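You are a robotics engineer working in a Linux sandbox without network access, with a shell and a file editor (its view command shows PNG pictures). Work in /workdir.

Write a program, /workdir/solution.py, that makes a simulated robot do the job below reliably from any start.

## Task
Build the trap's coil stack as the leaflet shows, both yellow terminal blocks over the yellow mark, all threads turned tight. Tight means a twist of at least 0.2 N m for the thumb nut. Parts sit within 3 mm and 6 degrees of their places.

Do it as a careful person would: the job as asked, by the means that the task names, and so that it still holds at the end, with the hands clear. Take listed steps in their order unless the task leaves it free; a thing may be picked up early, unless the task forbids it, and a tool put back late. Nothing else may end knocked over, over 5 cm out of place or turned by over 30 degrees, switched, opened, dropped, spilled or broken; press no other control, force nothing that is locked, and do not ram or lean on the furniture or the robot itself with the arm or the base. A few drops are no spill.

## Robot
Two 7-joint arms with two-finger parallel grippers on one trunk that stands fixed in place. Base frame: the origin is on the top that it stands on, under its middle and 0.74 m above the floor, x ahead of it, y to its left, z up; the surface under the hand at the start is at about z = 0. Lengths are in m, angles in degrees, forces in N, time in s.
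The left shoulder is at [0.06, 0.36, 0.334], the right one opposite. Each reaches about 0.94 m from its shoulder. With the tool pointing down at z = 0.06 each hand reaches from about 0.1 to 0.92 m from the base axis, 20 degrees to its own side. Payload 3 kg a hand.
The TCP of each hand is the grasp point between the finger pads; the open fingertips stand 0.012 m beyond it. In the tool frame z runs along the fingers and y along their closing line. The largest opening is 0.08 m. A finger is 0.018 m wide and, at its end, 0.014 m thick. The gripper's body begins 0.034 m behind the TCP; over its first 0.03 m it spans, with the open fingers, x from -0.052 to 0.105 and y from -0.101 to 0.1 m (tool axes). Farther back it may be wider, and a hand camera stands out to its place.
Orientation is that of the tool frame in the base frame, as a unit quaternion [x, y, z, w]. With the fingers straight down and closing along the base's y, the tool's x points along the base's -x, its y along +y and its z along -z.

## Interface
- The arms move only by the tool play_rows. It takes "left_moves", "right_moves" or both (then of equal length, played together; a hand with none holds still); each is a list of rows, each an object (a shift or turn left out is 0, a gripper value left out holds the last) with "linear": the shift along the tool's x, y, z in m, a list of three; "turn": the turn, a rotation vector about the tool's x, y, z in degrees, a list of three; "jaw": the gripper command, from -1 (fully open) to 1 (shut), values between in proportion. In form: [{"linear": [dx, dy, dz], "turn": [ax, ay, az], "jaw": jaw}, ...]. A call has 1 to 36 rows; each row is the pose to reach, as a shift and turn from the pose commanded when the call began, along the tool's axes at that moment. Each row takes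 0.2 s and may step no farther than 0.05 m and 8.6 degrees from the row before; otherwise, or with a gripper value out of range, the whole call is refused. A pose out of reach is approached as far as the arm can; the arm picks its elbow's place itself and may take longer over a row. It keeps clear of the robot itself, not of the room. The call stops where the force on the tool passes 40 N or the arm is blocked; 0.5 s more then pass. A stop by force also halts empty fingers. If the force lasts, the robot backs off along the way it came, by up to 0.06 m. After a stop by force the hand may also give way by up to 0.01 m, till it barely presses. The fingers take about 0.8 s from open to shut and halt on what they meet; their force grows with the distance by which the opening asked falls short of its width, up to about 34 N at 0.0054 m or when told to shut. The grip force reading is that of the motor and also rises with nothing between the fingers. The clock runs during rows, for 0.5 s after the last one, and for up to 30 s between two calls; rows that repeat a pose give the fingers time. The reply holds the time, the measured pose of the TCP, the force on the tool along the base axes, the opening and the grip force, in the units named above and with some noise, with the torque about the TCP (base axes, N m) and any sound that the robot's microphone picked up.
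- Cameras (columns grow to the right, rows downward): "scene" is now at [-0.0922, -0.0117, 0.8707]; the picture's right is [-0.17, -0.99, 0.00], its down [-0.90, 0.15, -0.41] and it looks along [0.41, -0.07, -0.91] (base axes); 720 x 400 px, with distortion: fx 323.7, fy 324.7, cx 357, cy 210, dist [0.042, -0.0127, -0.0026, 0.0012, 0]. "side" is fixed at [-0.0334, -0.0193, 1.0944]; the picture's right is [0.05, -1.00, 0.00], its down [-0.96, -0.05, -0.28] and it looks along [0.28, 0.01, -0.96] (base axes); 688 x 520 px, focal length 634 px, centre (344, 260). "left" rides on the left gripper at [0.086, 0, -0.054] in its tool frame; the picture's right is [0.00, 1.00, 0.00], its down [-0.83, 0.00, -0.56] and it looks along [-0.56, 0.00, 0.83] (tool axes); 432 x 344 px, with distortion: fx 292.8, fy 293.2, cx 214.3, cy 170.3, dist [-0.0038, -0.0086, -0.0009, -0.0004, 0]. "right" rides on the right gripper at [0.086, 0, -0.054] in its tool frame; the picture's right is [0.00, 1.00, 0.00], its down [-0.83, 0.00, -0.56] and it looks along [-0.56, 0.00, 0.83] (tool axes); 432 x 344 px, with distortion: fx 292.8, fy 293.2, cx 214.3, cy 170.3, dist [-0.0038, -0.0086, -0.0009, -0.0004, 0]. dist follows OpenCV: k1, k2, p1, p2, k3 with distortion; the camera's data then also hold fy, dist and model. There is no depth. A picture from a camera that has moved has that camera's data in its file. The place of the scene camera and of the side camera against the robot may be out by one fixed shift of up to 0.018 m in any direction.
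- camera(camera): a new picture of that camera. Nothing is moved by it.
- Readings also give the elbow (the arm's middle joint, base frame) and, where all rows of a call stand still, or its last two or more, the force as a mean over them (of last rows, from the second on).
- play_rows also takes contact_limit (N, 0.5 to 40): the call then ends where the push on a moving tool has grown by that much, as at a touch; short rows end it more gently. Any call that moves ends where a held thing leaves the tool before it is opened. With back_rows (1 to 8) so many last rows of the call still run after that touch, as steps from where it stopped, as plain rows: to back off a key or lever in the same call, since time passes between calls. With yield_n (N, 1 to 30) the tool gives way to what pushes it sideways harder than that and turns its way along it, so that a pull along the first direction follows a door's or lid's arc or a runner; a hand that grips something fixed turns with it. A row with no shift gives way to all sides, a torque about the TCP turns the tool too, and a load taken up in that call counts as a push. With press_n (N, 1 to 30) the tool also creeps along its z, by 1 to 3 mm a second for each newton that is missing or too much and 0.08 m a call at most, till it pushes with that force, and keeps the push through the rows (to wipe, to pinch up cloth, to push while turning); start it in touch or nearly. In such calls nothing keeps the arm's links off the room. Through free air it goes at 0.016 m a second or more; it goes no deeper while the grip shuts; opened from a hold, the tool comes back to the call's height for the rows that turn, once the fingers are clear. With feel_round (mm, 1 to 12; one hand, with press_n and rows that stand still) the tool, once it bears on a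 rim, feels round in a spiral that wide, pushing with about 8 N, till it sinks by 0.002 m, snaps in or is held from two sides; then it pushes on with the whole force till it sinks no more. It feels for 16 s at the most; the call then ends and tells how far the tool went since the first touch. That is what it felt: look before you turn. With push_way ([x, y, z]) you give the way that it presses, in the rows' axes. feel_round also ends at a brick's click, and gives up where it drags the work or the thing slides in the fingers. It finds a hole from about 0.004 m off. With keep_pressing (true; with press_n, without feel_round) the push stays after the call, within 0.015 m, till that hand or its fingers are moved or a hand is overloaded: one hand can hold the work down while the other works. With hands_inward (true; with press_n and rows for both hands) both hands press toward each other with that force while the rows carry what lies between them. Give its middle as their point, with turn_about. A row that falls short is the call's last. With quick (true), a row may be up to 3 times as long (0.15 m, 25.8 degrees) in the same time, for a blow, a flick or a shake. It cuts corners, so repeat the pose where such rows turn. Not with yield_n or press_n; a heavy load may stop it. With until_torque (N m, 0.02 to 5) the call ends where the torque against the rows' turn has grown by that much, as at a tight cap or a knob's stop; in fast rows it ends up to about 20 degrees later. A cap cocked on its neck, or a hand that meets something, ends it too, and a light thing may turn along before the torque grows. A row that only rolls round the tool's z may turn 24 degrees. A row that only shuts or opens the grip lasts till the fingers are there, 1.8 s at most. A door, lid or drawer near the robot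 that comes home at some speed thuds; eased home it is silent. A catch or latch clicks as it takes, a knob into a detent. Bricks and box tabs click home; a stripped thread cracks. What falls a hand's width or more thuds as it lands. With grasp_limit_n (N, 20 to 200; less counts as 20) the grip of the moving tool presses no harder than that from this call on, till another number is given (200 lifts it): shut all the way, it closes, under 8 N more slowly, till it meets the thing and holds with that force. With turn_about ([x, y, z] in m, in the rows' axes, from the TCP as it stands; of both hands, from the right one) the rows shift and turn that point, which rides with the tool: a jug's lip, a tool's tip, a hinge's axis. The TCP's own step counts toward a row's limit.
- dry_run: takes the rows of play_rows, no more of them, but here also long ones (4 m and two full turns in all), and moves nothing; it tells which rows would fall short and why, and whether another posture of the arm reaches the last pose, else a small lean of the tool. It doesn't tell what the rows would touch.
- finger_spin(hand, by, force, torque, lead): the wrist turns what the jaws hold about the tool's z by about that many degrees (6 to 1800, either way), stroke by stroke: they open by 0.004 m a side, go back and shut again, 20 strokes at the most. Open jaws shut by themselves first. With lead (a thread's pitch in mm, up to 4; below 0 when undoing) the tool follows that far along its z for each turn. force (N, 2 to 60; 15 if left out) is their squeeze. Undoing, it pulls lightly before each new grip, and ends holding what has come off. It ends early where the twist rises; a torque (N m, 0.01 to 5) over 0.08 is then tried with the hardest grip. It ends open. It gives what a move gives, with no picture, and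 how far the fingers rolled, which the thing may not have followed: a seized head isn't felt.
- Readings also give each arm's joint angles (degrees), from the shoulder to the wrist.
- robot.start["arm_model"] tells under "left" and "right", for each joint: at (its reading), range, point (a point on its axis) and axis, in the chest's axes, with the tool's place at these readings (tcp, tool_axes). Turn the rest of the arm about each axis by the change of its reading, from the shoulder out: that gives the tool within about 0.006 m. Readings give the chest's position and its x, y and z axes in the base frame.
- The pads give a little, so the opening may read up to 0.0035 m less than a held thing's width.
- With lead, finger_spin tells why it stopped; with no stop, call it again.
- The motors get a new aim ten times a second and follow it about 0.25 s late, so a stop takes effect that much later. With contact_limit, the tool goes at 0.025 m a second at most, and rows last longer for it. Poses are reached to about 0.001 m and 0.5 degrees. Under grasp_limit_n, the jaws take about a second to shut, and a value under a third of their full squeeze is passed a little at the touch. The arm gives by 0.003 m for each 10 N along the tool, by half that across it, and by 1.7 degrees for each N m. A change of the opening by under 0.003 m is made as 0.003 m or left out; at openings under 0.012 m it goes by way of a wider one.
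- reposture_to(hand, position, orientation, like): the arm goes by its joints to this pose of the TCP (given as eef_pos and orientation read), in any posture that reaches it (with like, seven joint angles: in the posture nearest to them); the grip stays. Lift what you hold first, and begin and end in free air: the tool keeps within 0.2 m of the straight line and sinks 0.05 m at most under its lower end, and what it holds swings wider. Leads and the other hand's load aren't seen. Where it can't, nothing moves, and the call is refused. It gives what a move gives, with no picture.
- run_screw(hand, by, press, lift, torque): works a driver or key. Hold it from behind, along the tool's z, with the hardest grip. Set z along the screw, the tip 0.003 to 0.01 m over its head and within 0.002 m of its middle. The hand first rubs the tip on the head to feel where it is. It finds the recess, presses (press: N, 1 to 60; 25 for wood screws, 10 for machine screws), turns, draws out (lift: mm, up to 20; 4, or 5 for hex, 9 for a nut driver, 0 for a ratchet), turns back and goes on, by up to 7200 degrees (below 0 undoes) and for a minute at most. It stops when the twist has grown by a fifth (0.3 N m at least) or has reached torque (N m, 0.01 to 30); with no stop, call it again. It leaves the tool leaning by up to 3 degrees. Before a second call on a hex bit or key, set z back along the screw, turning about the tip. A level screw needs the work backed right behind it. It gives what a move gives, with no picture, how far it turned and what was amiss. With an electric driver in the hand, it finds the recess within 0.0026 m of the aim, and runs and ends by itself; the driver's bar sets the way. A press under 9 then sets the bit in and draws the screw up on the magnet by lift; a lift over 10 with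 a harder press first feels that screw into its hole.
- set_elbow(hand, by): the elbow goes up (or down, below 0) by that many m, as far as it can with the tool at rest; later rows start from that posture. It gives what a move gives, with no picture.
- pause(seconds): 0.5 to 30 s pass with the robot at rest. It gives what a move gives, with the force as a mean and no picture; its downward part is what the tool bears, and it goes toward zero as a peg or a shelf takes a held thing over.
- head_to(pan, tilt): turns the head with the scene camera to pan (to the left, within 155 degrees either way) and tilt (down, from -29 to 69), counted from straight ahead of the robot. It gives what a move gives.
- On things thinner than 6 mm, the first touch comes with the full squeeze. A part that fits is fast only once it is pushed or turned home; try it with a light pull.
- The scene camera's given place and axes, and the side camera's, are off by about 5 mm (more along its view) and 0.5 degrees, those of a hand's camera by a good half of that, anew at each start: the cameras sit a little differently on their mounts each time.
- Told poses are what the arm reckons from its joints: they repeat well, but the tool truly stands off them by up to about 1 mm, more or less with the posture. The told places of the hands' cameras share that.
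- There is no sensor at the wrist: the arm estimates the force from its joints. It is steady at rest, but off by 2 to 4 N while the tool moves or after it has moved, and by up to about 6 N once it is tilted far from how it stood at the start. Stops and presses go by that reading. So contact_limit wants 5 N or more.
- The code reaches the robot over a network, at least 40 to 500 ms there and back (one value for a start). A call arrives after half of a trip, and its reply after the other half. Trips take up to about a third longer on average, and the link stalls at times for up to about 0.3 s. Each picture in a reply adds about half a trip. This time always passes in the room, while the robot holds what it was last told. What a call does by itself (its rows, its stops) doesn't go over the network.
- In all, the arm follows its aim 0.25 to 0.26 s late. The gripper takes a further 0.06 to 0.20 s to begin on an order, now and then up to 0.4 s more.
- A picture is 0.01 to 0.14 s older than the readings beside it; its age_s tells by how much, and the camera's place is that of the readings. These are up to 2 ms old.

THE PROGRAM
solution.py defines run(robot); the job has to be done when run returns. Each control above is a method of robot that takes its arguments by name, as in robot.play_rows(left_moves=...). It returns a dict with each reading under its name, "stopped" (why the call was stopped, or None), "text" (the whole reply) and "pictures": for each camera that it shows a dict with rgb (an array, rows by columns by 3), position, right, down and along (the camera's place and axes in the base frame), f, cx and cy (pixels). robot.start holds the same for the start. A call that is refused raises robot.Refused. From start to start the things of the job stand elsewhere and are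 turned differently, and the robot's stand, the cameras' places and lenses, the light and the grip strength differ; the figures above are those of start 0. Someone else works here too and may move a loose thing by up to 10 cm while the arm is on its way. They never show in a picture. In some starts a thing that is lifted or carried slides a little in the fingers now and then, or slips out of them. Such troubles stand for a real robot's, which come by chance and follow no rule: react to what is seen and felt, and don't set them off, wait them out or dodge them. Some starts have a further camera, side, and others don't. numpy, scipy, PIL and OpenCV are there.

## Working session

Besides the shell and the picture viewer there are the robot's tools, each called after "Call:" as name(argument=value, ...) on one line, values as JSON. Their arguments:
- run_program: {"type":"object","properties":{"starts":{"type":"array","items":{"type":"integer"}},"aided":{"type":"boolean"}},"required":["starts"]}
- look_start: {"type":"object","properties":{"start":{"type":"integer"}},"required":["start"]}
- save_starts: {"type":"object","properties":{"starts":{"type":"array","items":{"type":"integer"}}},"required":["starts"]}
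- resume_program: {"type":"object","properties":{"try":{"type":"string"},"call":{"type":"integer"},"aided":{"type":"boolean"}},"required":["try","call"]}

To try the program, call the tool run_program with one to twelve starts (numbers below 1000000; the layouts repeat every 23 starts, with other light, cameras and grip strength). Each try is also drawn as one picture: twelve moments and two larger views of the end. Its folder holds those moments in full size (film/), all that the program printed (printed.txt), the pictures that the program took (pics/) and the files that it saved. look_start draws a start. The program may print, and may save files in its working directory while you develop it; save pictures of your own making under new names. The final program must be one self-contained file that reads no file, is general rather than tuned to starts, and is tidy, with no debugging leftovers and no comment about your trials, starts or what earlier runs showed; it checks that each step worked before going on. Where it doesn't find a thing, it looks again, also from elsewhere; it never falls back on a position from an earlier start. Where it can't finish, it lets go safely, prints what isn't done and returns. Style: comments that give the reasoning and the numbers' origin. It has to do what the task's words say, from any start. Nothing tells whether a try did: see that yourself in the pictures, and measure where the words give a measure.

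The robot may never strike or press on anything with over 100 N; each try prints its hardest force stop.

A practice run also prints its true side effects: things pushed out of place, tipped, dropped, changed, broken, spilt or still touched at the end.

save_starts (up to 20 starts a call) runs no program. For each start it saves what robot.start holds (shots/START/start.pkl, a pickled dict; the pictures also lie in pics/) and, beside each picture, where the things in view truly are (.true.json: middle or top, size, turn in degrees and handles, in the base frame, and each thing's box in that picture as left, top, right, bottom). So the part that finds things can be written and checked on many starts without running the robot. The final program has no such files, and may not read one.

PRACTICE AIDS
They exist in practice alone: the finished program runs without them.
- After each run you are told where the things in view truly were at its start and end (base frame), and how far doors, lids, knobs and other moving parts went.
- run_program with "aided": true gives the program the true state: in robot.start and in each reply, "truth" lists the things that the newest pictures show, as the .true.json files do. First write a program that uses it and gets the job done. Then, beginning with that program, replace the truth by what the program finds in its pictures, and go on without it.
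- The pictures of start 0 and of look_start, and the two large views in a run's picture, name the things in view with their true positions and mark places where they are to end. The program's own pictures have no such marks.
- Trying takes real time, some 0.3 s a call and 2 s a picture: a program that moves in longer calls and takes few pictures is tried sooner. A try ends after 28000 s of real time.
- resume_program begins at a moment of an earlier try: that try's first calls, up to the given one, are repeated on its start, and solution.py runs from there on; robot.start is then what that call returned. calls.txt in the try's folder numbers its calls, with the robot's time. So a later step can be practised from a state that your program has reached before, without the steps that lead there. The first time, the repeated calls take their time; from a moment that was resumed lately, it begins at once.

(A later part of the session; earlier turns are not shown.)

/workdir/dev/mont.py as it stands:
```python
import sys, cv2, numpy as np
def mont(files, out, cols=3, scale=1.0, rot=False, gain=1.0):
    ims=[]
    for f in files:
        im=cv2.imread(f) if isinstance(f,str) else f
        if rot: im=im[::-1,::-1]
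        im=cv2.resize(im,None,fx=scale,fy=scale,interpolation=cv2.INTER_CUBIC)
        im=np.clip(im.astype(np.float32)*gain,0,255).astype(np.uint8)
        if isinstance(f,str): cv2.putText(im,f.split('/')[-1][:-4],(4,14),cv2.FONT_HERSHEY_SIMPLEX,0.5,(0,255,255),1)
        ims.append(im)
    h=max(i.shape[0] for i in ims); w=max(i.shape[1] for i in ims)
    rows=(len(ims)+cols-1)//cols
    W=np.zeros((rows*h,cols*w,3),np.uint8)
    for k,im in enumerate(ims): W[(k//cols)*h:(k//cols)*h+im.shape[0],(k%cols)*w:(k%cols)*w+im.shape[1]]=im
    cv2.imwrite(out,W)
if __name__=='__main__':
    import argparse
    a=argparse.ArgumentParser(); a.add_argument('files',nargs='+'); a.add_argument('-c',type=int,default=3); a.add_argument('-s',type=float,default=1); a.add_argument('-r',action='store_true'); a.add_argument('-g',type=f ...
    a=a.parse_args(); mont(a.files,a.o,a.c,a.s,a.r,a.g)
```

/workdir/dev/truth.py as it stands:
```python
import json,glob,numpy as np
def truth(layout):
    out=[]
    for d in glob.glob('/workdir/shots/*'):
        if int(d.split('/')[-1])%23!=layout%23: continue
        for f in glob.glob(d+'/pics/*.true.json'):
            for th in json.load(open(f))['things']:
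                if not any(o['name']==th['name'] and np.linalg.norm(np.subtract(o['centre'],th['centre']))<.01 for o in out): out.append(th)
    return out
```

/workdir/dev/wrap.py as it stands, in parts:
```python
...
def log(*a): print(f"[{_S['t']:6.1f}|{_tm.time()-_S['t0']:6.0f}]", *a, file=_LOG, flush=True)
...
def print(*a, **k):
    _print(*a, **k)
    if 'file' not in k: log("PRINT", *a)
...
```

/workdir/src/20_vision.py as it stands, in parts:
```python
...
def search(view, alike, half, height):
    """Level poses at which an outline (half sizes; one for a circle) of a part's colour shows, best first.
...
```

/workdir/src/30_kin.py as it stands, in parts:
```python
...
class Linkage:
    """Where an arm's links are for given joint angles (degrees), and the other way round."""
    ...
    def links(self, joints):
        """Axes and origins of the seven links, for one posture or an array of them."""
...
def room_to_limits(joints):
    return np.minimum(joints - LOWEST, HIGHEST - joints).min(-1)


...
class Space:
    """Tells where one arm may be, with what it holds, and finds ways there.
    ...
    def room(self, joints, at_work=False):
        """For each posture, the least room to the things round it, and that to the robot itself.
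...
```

View /workdir/runs/019_start127/film.png

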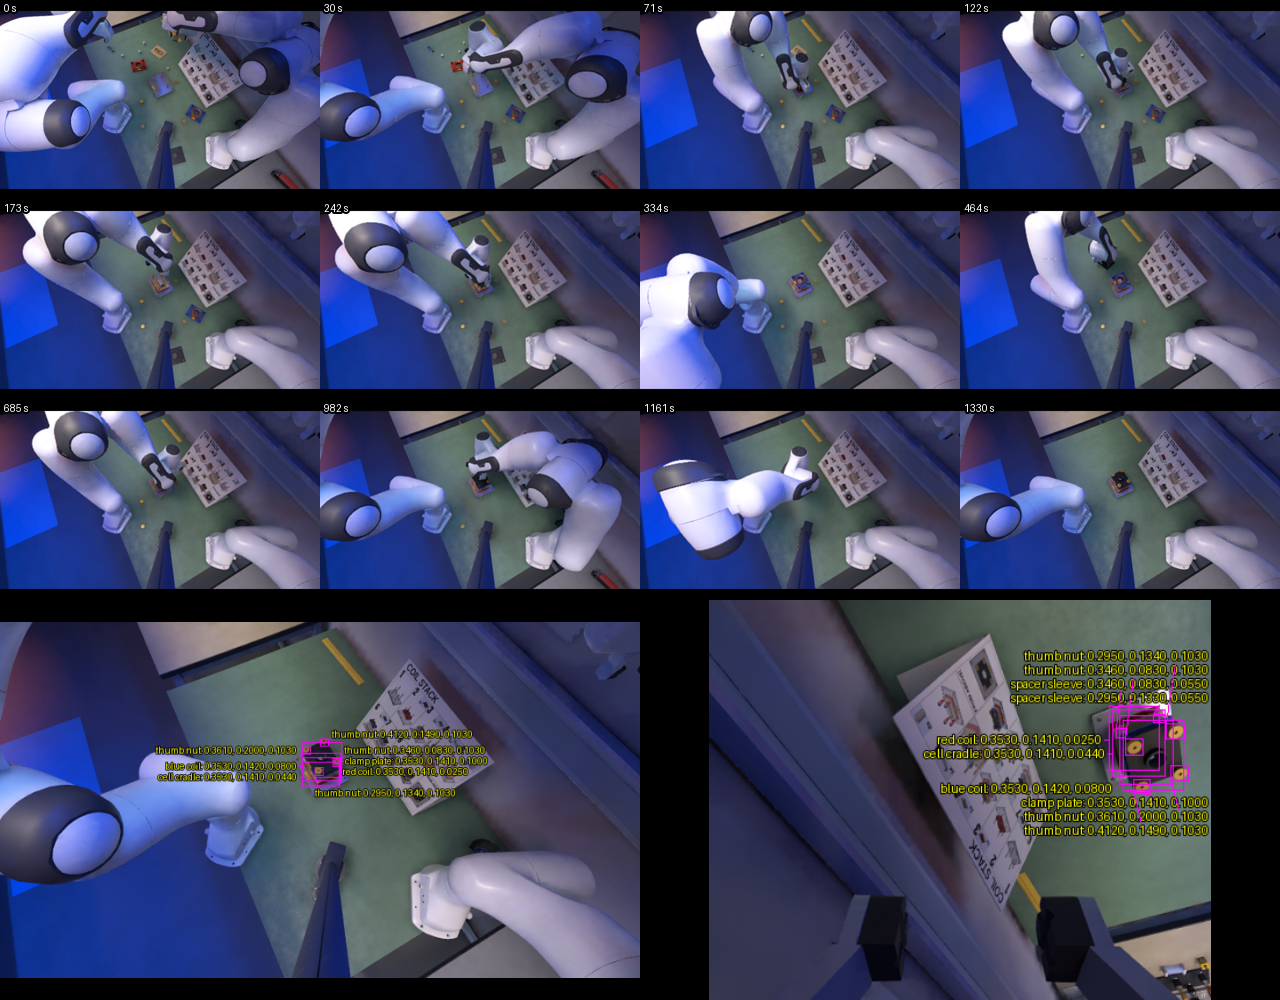

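```bash
cd /workdir; cat > dev/t_dq.py <<'E'
from lib import *
import re
rows=[]
for f in sorted(glob.glob('/workdir/runs/01[3-9]*/log.txt')+glob.glob('/workdir/runs/02*/log.txt')):
    last={}
    for l in open(f):
        m=re.search(r'repost (\w) .*dq=([\d.]+) q=\[([^\]]*)\]',l)
        if m:
            q=np.array(m[3].split(),float); rows.append((f.split('/')[-2],m[1],float(m[2]),q,last.get(m[1]))); last[m[1]]=q; h=m[1]
        m=re.search(r'REFUSED.*\[([^\]]*)\] -> \[([^\]]*)\]',l)
        if m: rows.append((f.split('/')[-2],'?',-1,np.array(m[2].split(),float),np.array(m[1].split(),float)))
K=Linkage(-1)
def feat(q):
    ax,o=K.links(q); w=o[4]-K.shoulder
    piv=np.array([ax[i][:,(2,1)[i%2]] for i in range(7)]); Jm=np.vstack([np.cross(piv,o[6]-np.array(o)).T,piv.T*.3]); 
    sp=Space(K,[],[],.04); th,it=sp.room(q[None])
    return np.hypot(*w[:2]),np.linalg.svd(Jm)[1][-1],room_to_limits(q),th[0],it[0]
pickle.dump(rows,open('/tmp/rows.pkl','wb'))
dq=np.array([r[2] for r in rows]); print(len(rows),(dq<0).sum(),np.percentile(dq[dq>=0],[50,90,99,99.9]))
for r in rows:
    if r[2]>12: print(r[0],r[1],r[2],r[3],r[4],np.round(feat(r[3]),3))
seen=set()
for r in rows:
    if r[2]<0 and r[0]>'019' and tuple(r[3]) not in seen: seen.add(tuple(r[3])); print('REF',r[0][4:],r[4].astype(int),r[3].astype(int),np.round(feat(r[3]),3))
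E
cd dev; python t_dq.py | cut -c1-170 | sed 's/  */ /g' | head -120
```

```text
4047 118 [ 1. 4. 22.372 57.958]
013_start0 r 24.0 [ 9. -1. 39. 152. 1. 29. -134.] [ 47. 1. 27. 145. -1. 34. -12.] [ 0.335 0.077 22. 0.104 0.144]
013_start2 r 85.5 [ 59. 21. 2. 119. -1. 39. 61.] [ 51. 15. 22. 126. -13. 45. -35.] [ 0.5 0.14 55. 0.11 0.189]
013_start3 r 16.1 [ 20. -12. 30. 164. 14. 27. -53.] [ 44. 31. 9. 115. -8. 35. -41.] [ 0.269 0.09 10. 0.102 0.117]
013_start4 l 12.5 [ 6. -1. 45. 164. 4. 17. -43.] [ 39. 9. 16. 123. -3. 49. -18.] [ 0.268 0.041 10. 0.056 0.1 ]
013_start4 r 12.5 [ 17. 3. -14. 149. -79. 13. -16.] [ 28. -2. 20. 139. -0. 43. 17.] [ 0.352 0.051 25. 0.099 0.119]
014_start0 r 26.7 [ 6. -1. 41. 152. 1. 29. -133.] [ 47. 1. 26. 145. -1. 34. -12.] [ 0.335 0.074 22. 0.104 0.144]
014_start0 r 24.4 [ 9. -1. -32. 169. -4. 12. 11.] [ 21. -2. 26. 138. 1. 45. -20.] [0.237 0.037 5. 0.042 0.094]
014_start1 l 23.5 [ 43. -1. 4. 152. 0. 30. -43.] [ -6. -3. -1. 149. -0. 34. -128.] [ 0.335 0.105 22. 0.104 0.144]
014_start1 l 13.9 [ 54. -0. 1. 149. 0. 31. -110.] [109. 8. -77. 147. 39. 29. -27.] [ 0.351 0.107 25. 0.113 0.148]
014_start10 l 57.8 [ 74. -96. 30. 133. 59. 112. 49.] [ -8. -77. 87. 126. 78. 85. -14.] [0.259 0.175 3. 0.137 0.193]
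014_start10 l 92.0 [ 58. -84. 28. 141. 27. 79. -62.] [ 38. -30. 17. 168. 12. 69. -34.] [ 0.185 0.167 15. 0.044 0.172]
014_start10 l 44.3 [ 86. -75. 19. 128. -3. 86. -25.] [ 58. -84. 28. 141. 27. 79. -62.] [ 0.146 0.157 24. 0.069 0.177]
014_start11 l 16.3 [ 45. 1. 10. 135. -0. 45. -50.] [ 34. 2. 38. 164. -5. 14. -117.] [ 0.414 0.14 39. 0.137 0.169]
014_start12 r 44.7 [ 0. -35. 0. 105. 0. 110. -45.] None [ 0.219 0.142 20. 0.137 0.205]
014_start12 r 40.8 [ 0. -35. 0. 105. 0. 110. -45.] [ 0. -35. 0. 105. 0. 110. -45.] [ 0.219 0.142 20. 0.137 0.205]
014_start12 r 35.3 [ 0. -35. 0. 105. 0. 110. -45.] [ 0. -35. 0. 105. 0. 110. -45.] [ 0.219 0.142 20. 0.137 0.205]
014_start12 r 30.5 [ 0. -35. 0. 105. 0. 110. -45.] [ 0. -35. 0. 105. 0. 110. -45.] [ 0.219 0.142 20. 0.137 0.205]
014_start13 r 17.2 [ 25. -0. 22. 152. 0. 29. 47.] [ 19. 5. 48. 147. -9. 16. 58.] [ 0.336 0.093 22. 0.098 0.144]
014_start4 l 14.8 [ 3. -2. 48. 164. 4. 17. -43.] [ 36. 9. 19. 123. -4. 49. -18.] [ 0.268 0.039 10. 0.06 0.098]
014_start4 r 13.4 [-44. 2. 9. 126. -0. 52. -35.] [ -9. 9. 2. 117. -0. 54. -156.] [ 0.447 0.143 48. 0.137 0.181]
014_start4 r 22.7 [ -31. 27. 1. 91. -0. 62. -180.] [ -8. 10. 5. 116. -1. 54. -182.] [ 0.595 0.11 29. 0.137 0.218]
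014_start4 r 22.8 [ -31. 27. 1. 91. -0. 62. -180.] [ -31. 27. 1. 91. -0. 62. -180.] [ 0.595 0.11 29. 0.137 0.218]
014_start4 r 23.3 [ -31. 27. 1. 91. -0. 62. -180.] [ -31. 27. 1. 91. -0. 62. -180.] [ 0.595 0.11 29. 0.137 0.218]
014_start4 l 13.7 [ 57. -1. 11. 130. 0. 51. 68.] [ 21. 14. 54. 130. -17. 55. -6.] [ 0.427 0.144 44. 0.065 0.164]
014_start4 r 42.9 [ -35. 27. 6. 91. -3. 62. -179.] [ 17. 1. 2. 115. 0. 64. -101.] [ 0.594 0.109 30. 0.137 0.217]
014_start4 r 50.9 [-14. 14. 3. 113. -1. 64. -83.] [ -35. 27. 6. 91. -3. 62. -179.] [ 0.513 0.134 61. 0.137 0.196]
014_start4 r 44.7 [-18. -0. -15. 117. 8. 45. -85.] [-14. 14. 3. 113. -1. 64. -83.] [ 0.462 0.129 57. 0.137 0.196]
014_start4 r 31.2 [ 61. 1. -5. 129. 34. 43. 92.] [ 30. 2. 45. 125. 25. 62. 61.] [ 0.435 0.127 27. 0.137 0.191]
014_start4 r 22.4 [ -27. 27. -4. 91. 2. 62. -182.] [ -8. 10. 5. 116. -1. 54. -182.] [ 0.595 0.11 27. 0.137 0.219]
014_start4 r 23.2 [ -31. 27. 1. 91. -0. 62. -180.] [ -27. 27. -4. 91. 2. 62. -182.] [ 0.595 0.11 29. 0.137 0.218]
014_start4 r 23.5 [ -31. 27. 1. 91. -0. 62. -180.] [ -31. 27. 1. 91. -0. 62. -180.] [ 0.595 0.11 29. 0.137 0.218]
014_start4 r 12.3 [ 61. 1. -5. 129. 34. 43. 92.] [ 38. 18. 9. 104. -3. 58. -11.] [ 0.435 0.127 27. 0.137 0.191]
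014_start4 r 14.3 [ -0. -2. 18. 132. 34. 47. 85.] [ 34. -7. 12. 133. -5. 79. -13.] [ 0.419 0.129 34. 0.137 0.187]
014_start4 r 16.4 [ 0. 2. -36. 126. 2. 52. -36.] [ -5. -14. -4. 144. -1. 50. -38.] [ 0.446 0.117 48. 0.137 0.182]
014_start4 r 31.2 [ 61. 1. -5. 129. 34. 43. 92.] [ 30. 2. 45. 125. 25. 62. 61.] [ 0.435 0.127 27. 0.137 0.191]
014_start4 r 16.7 [ 0. 2. -36. 126. 2. 52. -36.] [ -5. -14. -4. 144. -1. 50. -38.] [ 0.446 0.117 48. 0.137 0.182]
014_start5 r 22.3 [ 55. -1. -8. 152. -0. 29. 47.] [ 49. -4. 15. 153. -6. 34. -21.] [ 0.335 0.101 22. 0.105 0.144]
015_start1 r 23.7 [ 30. 1. -5. 138. 5. 65. -92.] [ 29. 2. 44. 130. -2. 49. -191.] [ 0.402 0.158 36. 0.135 0.167]
015_start1 r 12.4 [ 81. 1. -5. 149. 118. 29. 35.] [ 43. -16. 13. 137. 62. 49. 30.] [ 0.351 0.085 25. 0.054 0.171]
015_start1 r 47.3 [ 47. -83. 28. 167. 16. 44. -49.] [ 51. -53. 34. 170. 27. 38. -44.] [0.134 0.162 7. 0.078 0.107]
015_start1 r 23.7 [ -6. -57. 15. 129. 9. 82. 4.] [ -5. -30. -9. 138. -19. 100. -19.] [ 0.158 0.156 42. 0.105 0.181]
015_start1 l 12.5 [ 37. 2. 36. 152. -34. 77. -92.] [ 95. -24. -32. 165. -24. 58. -185.] [ 0.336 0.12 22. 0.027 0.125]
015_start12 r 13.5 [ 37. -3. 0. 154. 57. 62. 32.] [ 11. 14. 43. 152. 13. 43. -7.] [ 0.324 0.157 20. 0.125 0.163]
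015_start12 r 13.3 [ 46. -3. -0. 149. 38. 57. 37.] [ 19. 15. 61. 140. 86. 1. 70.] [ 0.349 0.156 25. 0.129 0.165]
015_start4 l 21.2 [ 69. 1. 10. 148. 139. 22. 26.] [ 41. 6. 33. 145. 29. 15. -60.] [ 0.356 0.072 25. 0.042 0.167]
015_start4 l 13.7 [-30. 2. -17. 145. 2. 83. 1.] [ 9. 2. 7. 146. 71. 52. 13.] [ 0.372 0.164 29. 0.127 0.155]
016_start3 l 13.0 [ 28. 2. 39. 134. -1. 45. 68.] [ 43. 12. 20. 126. -6. 43. -173.] [ 0.419 0.108 40. 0.073 0.169]
016_start3 l 21.1 [ 41. -96. 49. 171. 31. 61. -31.] [ 0. -60. 0. 125. 0. 115. 0.] [0.173 0.139 3. 0.05 0.068]
018_start11 l 21.8 [ 55. 93. 65. 19. -15. 98. 71.] [ 53. 64. 31. 53. 2. 76. -35.] [0.712 0.016 6. 0.057 0.051]
019_start116 r 26.4 [ 33. 4. 35. 141. -13. 38. -20.] [ 32. 13. 41. 150. -25. 21. 22.] [ 0.392 0.102 33. 0.06 0.154]
019_start116 l 13.2 [ 13. -2. 34. 152. 2. 30. -44.] [ -4. -4. -3. 150. -0. 34. 53.] [ 0.335 0.085 22. 0.109 0.144]
019_start118 r 15.8 [ 3. -1. -23. 166. 125. -1. 54.] [ -84. 20. 60. 151. 136. -25. -120.] [0.256 0.02 8. 0.046 0.072]
019_start118 r 38.0 [ 22. 0. -47. 162. 148. -3. 38.] [ 3. -1. -23. 166. 125. -1. 54.] [ 0.28 0.014 12. 0.049 0.049]
019_start127 r 42.7 [ 45. -79. 16. 154. 9. 73. 45.] [ 32. -51. 21. 171. 11. 60. 26.] [ 0.104 0.172 20. 0.094 0.145]
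019_start127 r 25.0 [ 45. -79. 8. 83. 11. 126. 41.] [ 38. -54. 70. 120. 43. 73. 74.] [0.356 0.114 4. 0.137 0.228]
019_start127 l 13.6 [ 95. -2. 28. 136. 17. 42. 10.] [109. 6. 15. 138. 8. 42. -14.] [ 0.405 0.117 38. 0.087 0.175]
019_start127 l 47.5 [ 92. -90. 32. 168. 10. 51. 38.] [ 84. -85. 73. 166. 25. 51. 49.] [0.136 0.16 6. 0.086 0.097]
019_start127 l 24.5 [111. -86. -19. 134. -76. 95. 87.] [ 92. -90. 32. 168. 10. 51. 38.] [ 0.158 0.168 13. 0.137 0.143]
019_start127 l 14.2 [ 44. 1. 9. 144. -7. 30. 58.] [-16. 7. 16. 156. 80. -4. 57.] [ 0.376 0.101 30. 0.137 0.152]
019_start127 l 31.0 [ 30. -16. 15. 154. 6. 42. -50.] [ 21. 26. 54. 142. -45. 30. -82.] [ 0.311 0.139 20. 0.137 0.143]
019_start127 r 44.1 [ 50. 19. 6. 110. -3. 51. 57.] [ 52. 34. 27. 114. -25. 37. -9.] [ 0.531 0.131 62. 0.137 0.199]
019_start127 r 32.6 [ 25. -53. 13. 69. -28. 112. -10.] [ 38. -13. 9. 91. -15. 77. 20.] [ 0.205 0.084 18. 0.137 0.222]
019_start127 r 13.5 [ 59. -70. 57. 115. -6. 112. 56.] [-14. -56. 110. 126. 70. 56. 7.] [ 0.411 0.154 18. 0.137 0.192]
019_start127 r 29.7 [ 63. -93. -3. 133. 24. 81. 74.] [ 74. -74. 41. 150. 16. 114. 98.] [0.138 0.161 6. 0.137 0.182]
019_start133 r 30.0 [ 62. 5. -32. 141. 32. 43. 8.] [ 68. 26. -72. 156. 34. 37. 22.] [ 0.392 0.114 33. 0.113 0.174]
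019_start134 l 60.0 [ 50. -92. 22. 170. 11. 59. -175.] [ -20. -73. 22. 167. 13. 37. -155.] [0.095 0.15 4. 0.074 0.094]
019_start134 l 174.5 [ 131. -96. 16. 155. -35. 102. -152.] [ 106. -81. -5. 166. -26. 77. -143.] [0.095 0.172 3. 0.137 0.122]
019_start134 l 24.3 [ 42. -1. 7. 153. 0. 28. -87.] [ 19. -2. 16. 153. 34. 18. -72.] [ 0.33 0.098 21. 0.101 0.142]
019_start135 l 12.6 [ 19. 3. -17. 145. 52. 16. 103.] [ 17. 6. -2. 135. 0. 39. 74.] [ 0.372 0.056 16. 0.137 0.175]
019_start135 l 12.2 [ 18. 3. -17. 145. 52. 16. 103.] [ 3. 5. -2. 136. 0. 39. 1.] [ 0.372 0.056 16. 0.137 0.175]
REF start117 [ 41 24 16 98 -12 80 -42] [ 62 43 28 70 -20 72 -90] [ 0.656 0.079 56. 0.061 0.013]
REF start118 [ 4 1 -2 158 -56 3 -103] [ 15 20 -62 152 -134 -25 -59] [0.334 0.058 8. 0.045 0.098]
REF start118 [ 4 1 -2 158 -56 3 -103] [ 6 19 -87 150 -144 -30 -68] [0.346 0.056 3. 0.094 0.099]
REF start123 [ -18 20 -57 151 -137 -24 -39] [-23 -19 11 159 -33 18 -49] [ 0.286 0.071 15. 0.137 0.11 ]
REF start123 [ -19 13 -47 141 -123 -10 -38] [-24 -22 16 154 -26 25 -49] [ 0.301 0.093 20. 0.137 0.128]
REF start123 [ -19 13 -47 141 -123 -10 -38] [-16 2 -9 136 -67 9 -42] [ 0.412 0.044 38. 0.137 0.141]
REF start126 [ 7 11 76 139 -79 67 89] [ 41 35 23 125 -50 -1 18] [ 0.463 0.05 32. 0.042 0.078]
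REF start126 [ -2 12 -54 157 -150 -18 -25] [ 15 1 -20 160 -72 4 -14] [ 0.291 0.029 14. 0.067 0.089]
REF start126 [ 3 8 -41 150 -121 -3 -28] [ 33 -9 14 163 5 26 -3] [ 0.275 0.094 11. 0.098 0.121]
REF start127 [ 49 -12 16 139 18 76 26] [ 34 -76 1 135 7 118 1] [ 0.007 0.19 12. 0.137 0.171]
REF start127 [ 83 -65 1 141 -22 86 71] [ 11 -53 83 125 55 74 68] [ 0.452 0.142 46. 0.054 0.119]
REF start127 [ 83 -65 17 130 -15 81 75] [ 58 -62 44 132 14 71 60] [ 0.296 0.152 37. 0.053 0.179]
REF start127 [ 88 7 34 121 -5 53 -175] [ 131 18 -19 139 14 25 -183] [ 0.403 0.098 26. 0.017 0.108]
REF start127 [ 88 7 34 121 -5 53 -175] [ 100 6 19 138 2 41 -172] [ 0.407 0.127 36. 0.048 0.165]
REF start127 [ 122 -1 12 148 16 44 -186] [ 129 17 -17 140 13 24 -167] [ 0.398 0.095 34. 0.014 0.104]
REF start127 [ 122 2 13 144 29 48 -184] [ 122 1 -4 124 12 41 -174] [ 0.45 0.128 35. 0.051 0.189]
REF start127 [ 122 2 13 144 29 48 -184] [ 128 2 -13 136 29 42 -162] [ 0.412 0.127 36. 0.038 0.18 ]
REF start127 [ 122 2 13 144 29 48 -184] [ 125 17 -14 140 10 24 -195] [ 0.398 0.096 14. 0.007 0.121]
REF start127 [ 127 4 -8 122 5 39 -197] [ 131 23 -21 126 14 48 -183] [ 0.468 0.143 26. 0.019 0.087]
REF start127 [ 136 34 1 111 -7 37 -198] [ 126 16 -8 118 13 30 -168] [ 0.5 0.107 38. 0.049 0.178]
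REF start127 [ 133 32 4 111 -10 39 -197] [ 134 24 -25 127 21 48 -175] [ 0.463 0.143 30. 0.019 0.076]
REF start127 [ 152 33 -13 94 9 38 -176] [ 128 23 -18 127 7 47 -192] [ 0.463 0.143 17. 0.014 0.099]
REF start127 [ 148 14 -4 126 -5 46 -170] [ 123 22 -11 128 -1 45 -199] [ 0.458 0.144 10. 0.016 0.107]
REF start127 [ 124 38 16 101 -17 51 -195] [ 118 36 -2 102 -5 58 -198] [ 0.571 0.123 11. 0.024 0.059]
REF start127 [ 119 31 22 101 -16 59 -195] [ 150 28 -43 127 37 51 -172] [ 0.464 0.136 14. 0.039 0.072]
REF start127 [ 155 26 -23 120 20 70 -176] [119 20 -5 131 -15 40 -37] [ 0.444 0.135 43. 0.02 0.1 ]
REF start127 [125 11 4 143 -2 51 -35] [116 18 5 125 4 46 -28] [ 0.473 0.143 48. 0.048 0.154]
REF start127 [125 11 4 143 -2 51 -35] [118 21 -5 129 -10 43 -27] [ 0.454 0.142 45. 0.014 0.099]
REF start127 [125 11 4 143 -2 51 -35] [115 25 7 125 -7 31 -29] [ 0.472 0.126 49. 0.044 0.14 ]
REF start127 [122 13 3 140 -4 41 -29] [ 64 -21 55 137 34 48 34] [ 0.379 0.108 37. 0.082 0.18 ]
REF start127 [110 6 14 138 8 42 -14] [ 58 -24 61 136 40 49 41] [ 0.384 0.108 38. 0.094 0.184]
REF start127 [108 -2 14 136 16 42 10] [ 57 -28 61 135 44 48 53] [ 0.383 0.115 39. 0.096 0.187]
REF start127 [ 5 -53 108 134 71 53 96] [ 78 -78 12 132 -6 90 49] [ 0.093 0.164 21. 0.067 0.17 ]
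REF start127 [ 5 -53 108 134 71 53 96] [ 7 -46 95 129 60 48 79] [ 0.449 0.136 40. 0.052 0.081]
REF start127 [ 14 -49 103 125 74 50 64] [ 10 -39 87 127 70 61 56] [ 0.445 0.126 47. 0.032 0.118]
REF start127 [-11 -18 31 148 73 14 38] [-67 12 57 157 149 -19 19] [ 0.306 0.04 14. 0.044 0.079]
REF start127 [-65 11 54 156 151 -19 69] [-17 -6 31 158 77 12 59] [ 0.302 0.048 16. 0.115 0.157]
REF start127 [ 69 -57 58 115 -13 114 68] [ 48 -64 20 138 -13 109 81] [ 0.163 0.181 21. 0.059 0.158]
REF start127 [ 69 -57 58 115 -13 114 68] [ 62 -37 52 111 -13 106 70] [ 0.379 0.12 24. 0.075 0.194]
REF start127 [ 65 -47 56 117 -17 107 70] [ 63 -45 52 131 -18 102 68] [ 0.35 0.141 28. 0.023 0.166]
REF start127 [ 21 -32 23 138 89 34 20] [ 7 23 57 147 135 -27 -17] [0.361 0.068 6. 0.042 0.11 ]
REF start133 [-101 8 56 160 155 -17 54] [-65 -24 68 164 113 22 -2] [ 0.269 0.055 10. 0.103 0.091]
REF start133 [-101 8 56 160 155 -17 54] [-75 -25 72 164 141 1 14] [ 0.269 0.049 10. 0.107 0.051]
REF start133 [-101 8 56 160 155 -17 54] [-81 -20 86 145 151 -17 49] [ 0.37 0.059 13. 0.137 0.12 ]
REF start133 [-101 8 56 160 155 -17 54] [-78 -7 62 150 126 8 18] [ 0.344 0.03 24. 0.132 0.154]
REF start134 [ 32 -9 27 162 10 26 -31] [ 40 -77 16 136 31 100 -164] [ 0.113 0.175 22. 0.052 0.181]
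REF start134 [ 16 -24 117 116 64 94 -138] [ -14 -65 103 127 73 80 -194] [ 0.463 0.157 15. 0.022 0.052]
REF start134 [ 27 -36 97 121 28 83 -150] [ 61 -64 15 106 54 120 -148] [ 0.136 0.153 10. 0.054 0.223]
REF start134 [ 27 -36 97 121 28 83 -150] [ 36 -42 66 119 27 96 -141] [ 0.419 0.125 34. 0.047 0.201]
```

```bash
cd /workdir; awk 'NR>=257 && NR<=470' runs/019_start127/log.txt | grep -v "route\|camera\|REFUSED" | sed 's/F=\[[^]]*\]//; s/gap=[^ ]*//; s/  */ /g' | cut -c1-170 | head -130
```

```text
[ 288.8| 398] #171 repost r p=[-106.9 -387.7 790.5] dq=25.0 q=[ 45. -79. 8. 83. 11. 126. 41.] 
[ 289.8| 399] #172 repost r p=[ -75.7 -431.7 794.4] dq=1.5 q=[ 62. -77. 16. 83. -9. 126. 51.] 
[ 292.6| 402] #173 repost r p=[ 279.9 -280.1 629.4] dq=0.6 q=[ 20. -47. 0. 114. 0. 113. 0.] 
[ 295.5| 404] #174 repost l p=[-34. 139.7 326.6] dq=1.8 q=[ 71. -75. 43. 162. 27. 87. -40.] 
[ 297.2| 406] #175 repost l p=[-47.4 134. 275.6] dq=2.0 q=[ 81. -62. 50. 165. 19. 76. -80.] 
[ 297.2| 407] note (0.4s) nut 127.4,-93.2,0 m0.34; nut 8.0,162.0,-0 m0.27
[ 301.3| 411] #177 repost l p=[-231.9 -118.2 267. ] dq=7.4 q=[ 96. 7. 26. 121. -4. 53. -176.] 
[ 301.3| 413] note (0.9s) clamp -106.2,-97.6,123 m0.47; nut 175.3,233.5,-0 m0.49; nut 5.3,162.3,-0 m0.30
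[ 301.3| 414] choose_pick (1.0s) left clamp plate at [-106.16 -97.62] tilt 0 cost 2.16
[ 304.4| 417] #179 play_r l p=[-231.6 -118.2 267.1] 
[ 305.9| 418] #180 repost l p=[-213.2 -47.1 104.6] dq=4.7 q=[ 116. 17. 5. 133. 12. 40. -173.] 
[ 307.3| 420] #181 repost l p=[-231.8 85.7 155.2] dq=5.9 q=[ 128. -1. 6. 148. 16. 45. -186.] 
[ 307.3| 420] PRINT Trying again: no way was found for the left arm.
[ 307.3| 421] choose_pick (1.1s) left clamp plate at [-106.16 -97.62] tilt 0 cost 2.20
[ 309.5| 423] #182 repost l p=[-270. 92.1 163.1] dq=1.3 q=[ 123. 2. 11. 144. 29. 48. -184.] 
[ 309.5| 423] PRINT Trying again: no way was found for the left arm.
[ 309.5| 424] choose_pick (0.9s) left clamp plate at [-106.16 -97.62] tilt 0 cost 3.01
[ 312.1| 426] #183 repost l p=[-342. -91.5 178.3] dq=5.4 q=[ 127. 17. 4. 123. 15. 29. -204.] 
[ 313.3| 428] #184 repost l p=[-226.5 -204.8 265. ] dq=6.5 q=[ 117. 11. -0. 120. 15. 30. -202.] 
[ 314.6| 429] #185 repost l p=[-229. -169.3 306. ] dq=5.4 q=[ 132. 4. -14. 122. 5. 39. -197.] 
[ 314.6| 429] PRINT Trying again: no way was found for the left arm.
[ 314.6| 433] choose_pick (3.3s) left clamp plate at [-106.16 -97.62] tilt -15 cost 2.68
[ 318.6| 436] #186 repost l p=[-266.2 -226.6 312.9] dq=6.2 q=[ 144. 17. -28. 107. 16. 44. -206.] 
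[ 320.2| 438] #187 repost l p=[-383.9 -61.5 71.3] dq=11.6 q=[ 148. 35. -11. 111. 4. 37. -206.] 
[ 320.2| 438] PRINT Trying again: no way was found for the left arm.
[ 321.2| 439] #188 play_r l p=[-384. -61.9 85.2] 
[ 321.2| 441] choose_pick (2.5s) left clamp plate at [-106.16 -97.62] tilt -15 cost 2.75
[ 324.9| 444] #189 repost l p=[-456.1 -13.2 132.6] dq=5.0 q=[ 142. 28. 2. 112. 3. 35. -206.] 
[ 326.5| 446] #190 repost l p=[-383. -85.3 189.4] dq=6.5 q=[ 156. 23. -23. 112. 18. 43. -192.] 
[ 328.1| 447] #191 repost l p=[-507.8 -109.5 220.5] dq=11.0 q=[ 161. 35. -24. 94. 19. 39. -182.] 
[ 328.1| 447] PRINT Trying again: no way was found for the left arm.
[ 328.1| 451] choose_pick (3.6s) left clamp plate at [-106.16 -97.62] tilt -15 cost 2.91
[ 332.4| 454] #192 repost l p=[-292.2 -44.6 131. ] dq=6.3 q=[ 154. 20. -24. 125. 14. 44. -175.] 
[ 334.0| 455] #193 repost l p=[-415.9 61. 202.6] dq=5.4 q=[ 161. 15. -10. 118. -12. 54. -161.] 
[ 335.2| 457] #194 repost l p=[-366.3 38.4 164.3] dq=6.9 q=[ 155. 15. -11. 125. -3. 46. -172.] 
[ 335.2| 457] PRINT Trying again: no way was found for the left arm.
[ 335.2| 461] choose_pick (4.2s) left clamp plate at [-106.16 -97.62] tilt -15 cost 3.70
[ 339.7| 464] #195 repost l p=[-259.2 -91.4 145.9] dq=4.7 q=[ 136. 22. -9. 116. -4. 55. -206.] 
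[ 341.2| 466] #196 repost l p=[-410.4 -65.1 90.7] dq=4.0 q=[ 127. 38. 12. 101. -13. 50. -197.] 
[ 341.2| 466] PRINT Trying again: no way was found for the left arm.
[ 341.2| 469] choose_pick (3.3s) left clamp plate at [-106.16 -97.62] tilt -15 cost 3.95
[ 344.8| 472] #197 repost l p=[-410.4 -64.1 170.3] dq=3.5 q=[ 122. 30. 18. 100. -14. 59. -197.] 
[ 346.5| 473] #198 repost l p=[-354.3 63.9 235.9] dq=4.9 q=[ 154. 8. -12. 121. 10. 66. -186.] 
[ 348.0| 475] #199 repost l p=[-322.5 27. 402.7] dq=4.0 q=[ 153. -15. -19. 127. 18. 59. -178.] 
[ 350.1| 477] #200 repost l p=[-273.7 38.9 104.6] dq=6.6 q=[ 161. 28. -29. 119. 23. 71. -179.] 
[ 350.1| 477] PRINT Trying again: no way was found for the left arm.
[ 350.1| 480] choose_pick (2.3s) left clamp plate at [-106.16 -97.62] tilt 15 cost 3.89
[ 356.0| 485] #201 repost l p=[-234.2 -19. 69.1] dq=3.1 q=[125. 22. 3. 130. -1. 42. -65.] 
[ 357.5| 486] #202 repost l p=[-171.4 63.6 94.5] dq=1.6 q=[123. 11. 5. 143. -3. 51. -35.] 
[ 357.5| 487] PRINT Trying again: no way was found for the left arm.
[ 357.5| 490] choose_pick (3.1s) left clamp plate at [-106.16 -97.62] tilt 15 cost 3.53
[ 361.6| 493] #203 repost l p=[-231.9 157.4 150. ] dq=7.0 q=[137. -3. 7. 151. 2. 52. -38.] 
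[ 363.1| 494] #204 repost l p=[-191.2 2.1 96.2] dq=3.6 q=[126. 13. -0. 140. -3. 41. -30.] 
[ 363.1| 495] PRINT Trying again: no way was found for the left arm.
[ 363.1| 497] choose_pick (2.3s) left clamp plate at [-106.16 -97.62] tilt 0 cost 3.97
[ 366.8| 499] #205 repost l p=[-213.8 -28.9 167.1] dq=0.8 q=[109. 6. 15. 138. 8. 42. -14.] 
[ 368.3| 501] #206 repost l p=[-228.8 -56.9 243.8] dq=13.6 q=[ 95. -2. 28. 136. 17. 42. 10.] 
[ 369.9| 502] #207 repost l p=[-228.6 51.9 258.6] dq=0.8 q=[ 87. -16. 39. 143. 32. 60. 30.] 
[ 373.0| 505] #208 repost l p=[-106.2 -98. 88.3] dq=1.2 q=[ 6. -55. 108. 134. 72. 55. 96.] 
[ 373.0| 506] note (0.5s) clamp -105.9,-97.3,122 m0.45
[ 374.8| 508] #210 play_r l p=[-105.3 -97. 53.7] 
[ 377.6| 510] #211 play_r l {'contact_limit': 7} p=[-106.2 -97.2 18.5] 
[ 379.2| 512] #212 play_r l {'grasp_limit_n': 200} p=[-106.2 -97.2 18.5] 
[ 380.5| 513] #213 play_r l p=[-105.5 -96.6 88.9] 
[ 380.5| 513] choose_entry (0.0s) cost 2.63 turn 180 drop 0.0
[ 388.7| 530] #214 repost l p=[-243.9 -134.1 176.4] dq=1.4 q=[ 15. -50. 102. 125. 76. 51. 63.] 
[ 391.2| 534] #215 repost l p=[-265.7 -181.5 381.5] dq=1.1 q=[ 26. -44. 83. 120. 75. 46. 60.] 
[ 392.2| 535] #216 repost l p=[-223.6 -199.7 387.2] dq=1.1 q=[ 26. -49. 83. 123. 78. 35. 62.] 
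[ 393.8| 537] #217 repost l p=[-269.4 -41.4 307.4] dq=0.2 q=[ 54. -54. 79. 142. 65. 34. 62.] 
[ 395.2| 540] #218 repost l p=[-214. -71.9 280.3] dq=1.4 q=[ 47. -49. 81. 143. 61. 33. 37.] 
[ 396.3| 541] #219 repost l p=[-186.7 -100.7 344.8] dq=0.3 q=[ 48. -43. 70. 140. 53. 35. 30.] 
[ 397.6| 543] #220 repost l p=[-247.8 -9.6 278.9] dq=0.9 q=[ 61. -41. 72. 146. 48. 39. 31.] 
[ 399.6| 546] #221 repost l p=[-129.5 87.6 329.6] dq=0.9 q=[ 84. -85. 73. 166. 25. 51. 49.] 
[ 402.2| 549] #222 repost l p=[-60.2 105.3 477. ] dq=47.5 q=[ 92. -90. 32. 168. 10. 51. 38.] 
[ 402.2| 549] PRINT Trying again: no way was found for the left arm.
[ 402.2| 550] choose_pick (0.9s) left clamp plate at [280. 440.] tilt 0 cost 3.80
[ 405.8| 555] #223 repost l p=[375.3 244.2 678. ] dq=24.5 q=[111. -86. -19. 134. -76. 95. 87.] 
[ 408.0| 559] #224 repost l p=[325.6 54.1 592.3] dq=0.2 q=[ 46. -49. 3. 139. -4. 48. 58.] 
[ 410.8| 562] #225 repost l p=[551.4 234.3 332.3] dq=0.3 q=[-11. -19. 30. 148. 73. 14. 38.] 
[ 412.1| 565] #226 repost l p=[576.3 337.4 354.2] dq=2.1 q=[-22. -18. 33. 145. 87. 7. 32.] 
[ 413.9| 568] #227 repost l p=[369.2 315.5 94.7] dq=8.7 q=[-43. 1. 64. 163. 112. 2. 18.] 
[ 416.0| 571] #228 repost l p=[279.9 439.6 88.4] dq=0.8 q=[-67. 12. 57. 157. 149. -19. 19.] 
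[ 417.0| 573] #229 play_r l p=[279.6 440.1 44.8] 
[ 419.4| 577] #230 play_r l {'contact_limit': 7} p=[280.7 440. 20.4] row 9: TOUCH
[ 420.4| 578] #231 play_r l p=[280.1 440.1 20. ] 
[ 421.8| 579] #232 play_r l p=[278.6 440. 88.4] 
[ 421.8| 582] choose_pick (2.9s) left clamp plate at [280. 440.] tilt 0 cost 3.52
[ 426.5| 585] #233 repost l p=[279.7 440.2 88.5] dq=2.9 q=[-67. 12. 57. 157. 149. -19. 64.] 
[ 426.5| 586] note (0.4s) clamp 279.1,439.8,83 m0.56
[ 428.2| 588] #235 play_r l p=[278.6 440.2 53.9] 
[ 431.0| 590] #236 play_r l {'contact_limit': 7} p=[279.2 440.2 18.5] 
[ 432.7| 592] #237 play_r l {'grasp_limit_n': 200} p=[279.2 440.1 18.4] 
[ 433.9| 594] #238 play_r l p=[278.8 439.7 88.4] 
[ 433.9| 594] choose_entry (0.0s) cost 2.79 turn 0 drop 0.0
[ 435.6| 597] #239 repost l p=[313.6 560. 115.6] dq=3.2 q=[-50. 7. 29. 151. 135. -18. 59.] 
[ 436.7| 598] #240 repost l p=[333.9 547.8 106.8] dq=4.9 q=[-41. 7. 25. 155. 121. -14. 59.] 
[ 438.5| 601] #241 repost l p=[446.6 454.5 104.8] dq=1.3 q=[-16. 7. 16. 156. 80. -4. 57.] 
[ 441.8| 607] #242 repost l p=[347.6 -20.7 177.2] dq=14.2 q=[ 44. 1. 9. 144. -7. 30. 58.] 
[ 443.1| 609] #243 repost l p=[352.8 141.2 146.3] dq=1.7 q=[ 30. -9. 8. 162. 3. 27. 51.] 
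[ 443.1| 612] PRINT Trying again: the clamp plate cannot be made out in the fingers.
[ 445.9| 616] #245 play_r l p=[352.9 141.2 158.1] 
[ 445.9| 617] choose_pick (0.9s) left clamp plate at [520. 320.] tilt 0 cost 1.35
[ 448.2| 621] #246 repost l p=[352.4 141. 238.2] dq=0.3 q=[ 29. -24. 8. 159. 4. 46. 49.] 
[ 450.1| 624] #247 repost l p=[519.7 320.7 88.7] dq=0.8 q=[ 4. 14. 1. 145. -0. 22. 35.] 
[ 451.1| 625] #248 play_r l p=[519.9 320. 43.5] 
[ 453.1| 629] #249 play_r l {'contact_limit': 7} p=[520.5 319.9 25.5] row 7: TOUCH
[ 454.1| 631] #250 play_r l {'contact_limit': 7} p=[520.4 319.9 25.5] row 2: TOUCH
[ 455.1| 633] #251 play_r l {'contact_limit': 7} p=[520.1 319.8 25.5] row 2: TOUCH
[ 456.5| 635] #252 play_r l p=[520.1 319.8 25.5] 
[ 457.7| 636] #253 play_r l p=[519.5 320.2 88.1] 
[ 457.7| 637] choose_pick (1.0s) left clamp plate at [520. 320.] tilt 0 cost 1.29
[ 459.5| 639] #254 repost l p=[519.7 319.9 89. ] dq=1.1 q=[ 4. 14. 1. 145. -0. 22. 35.] 
```

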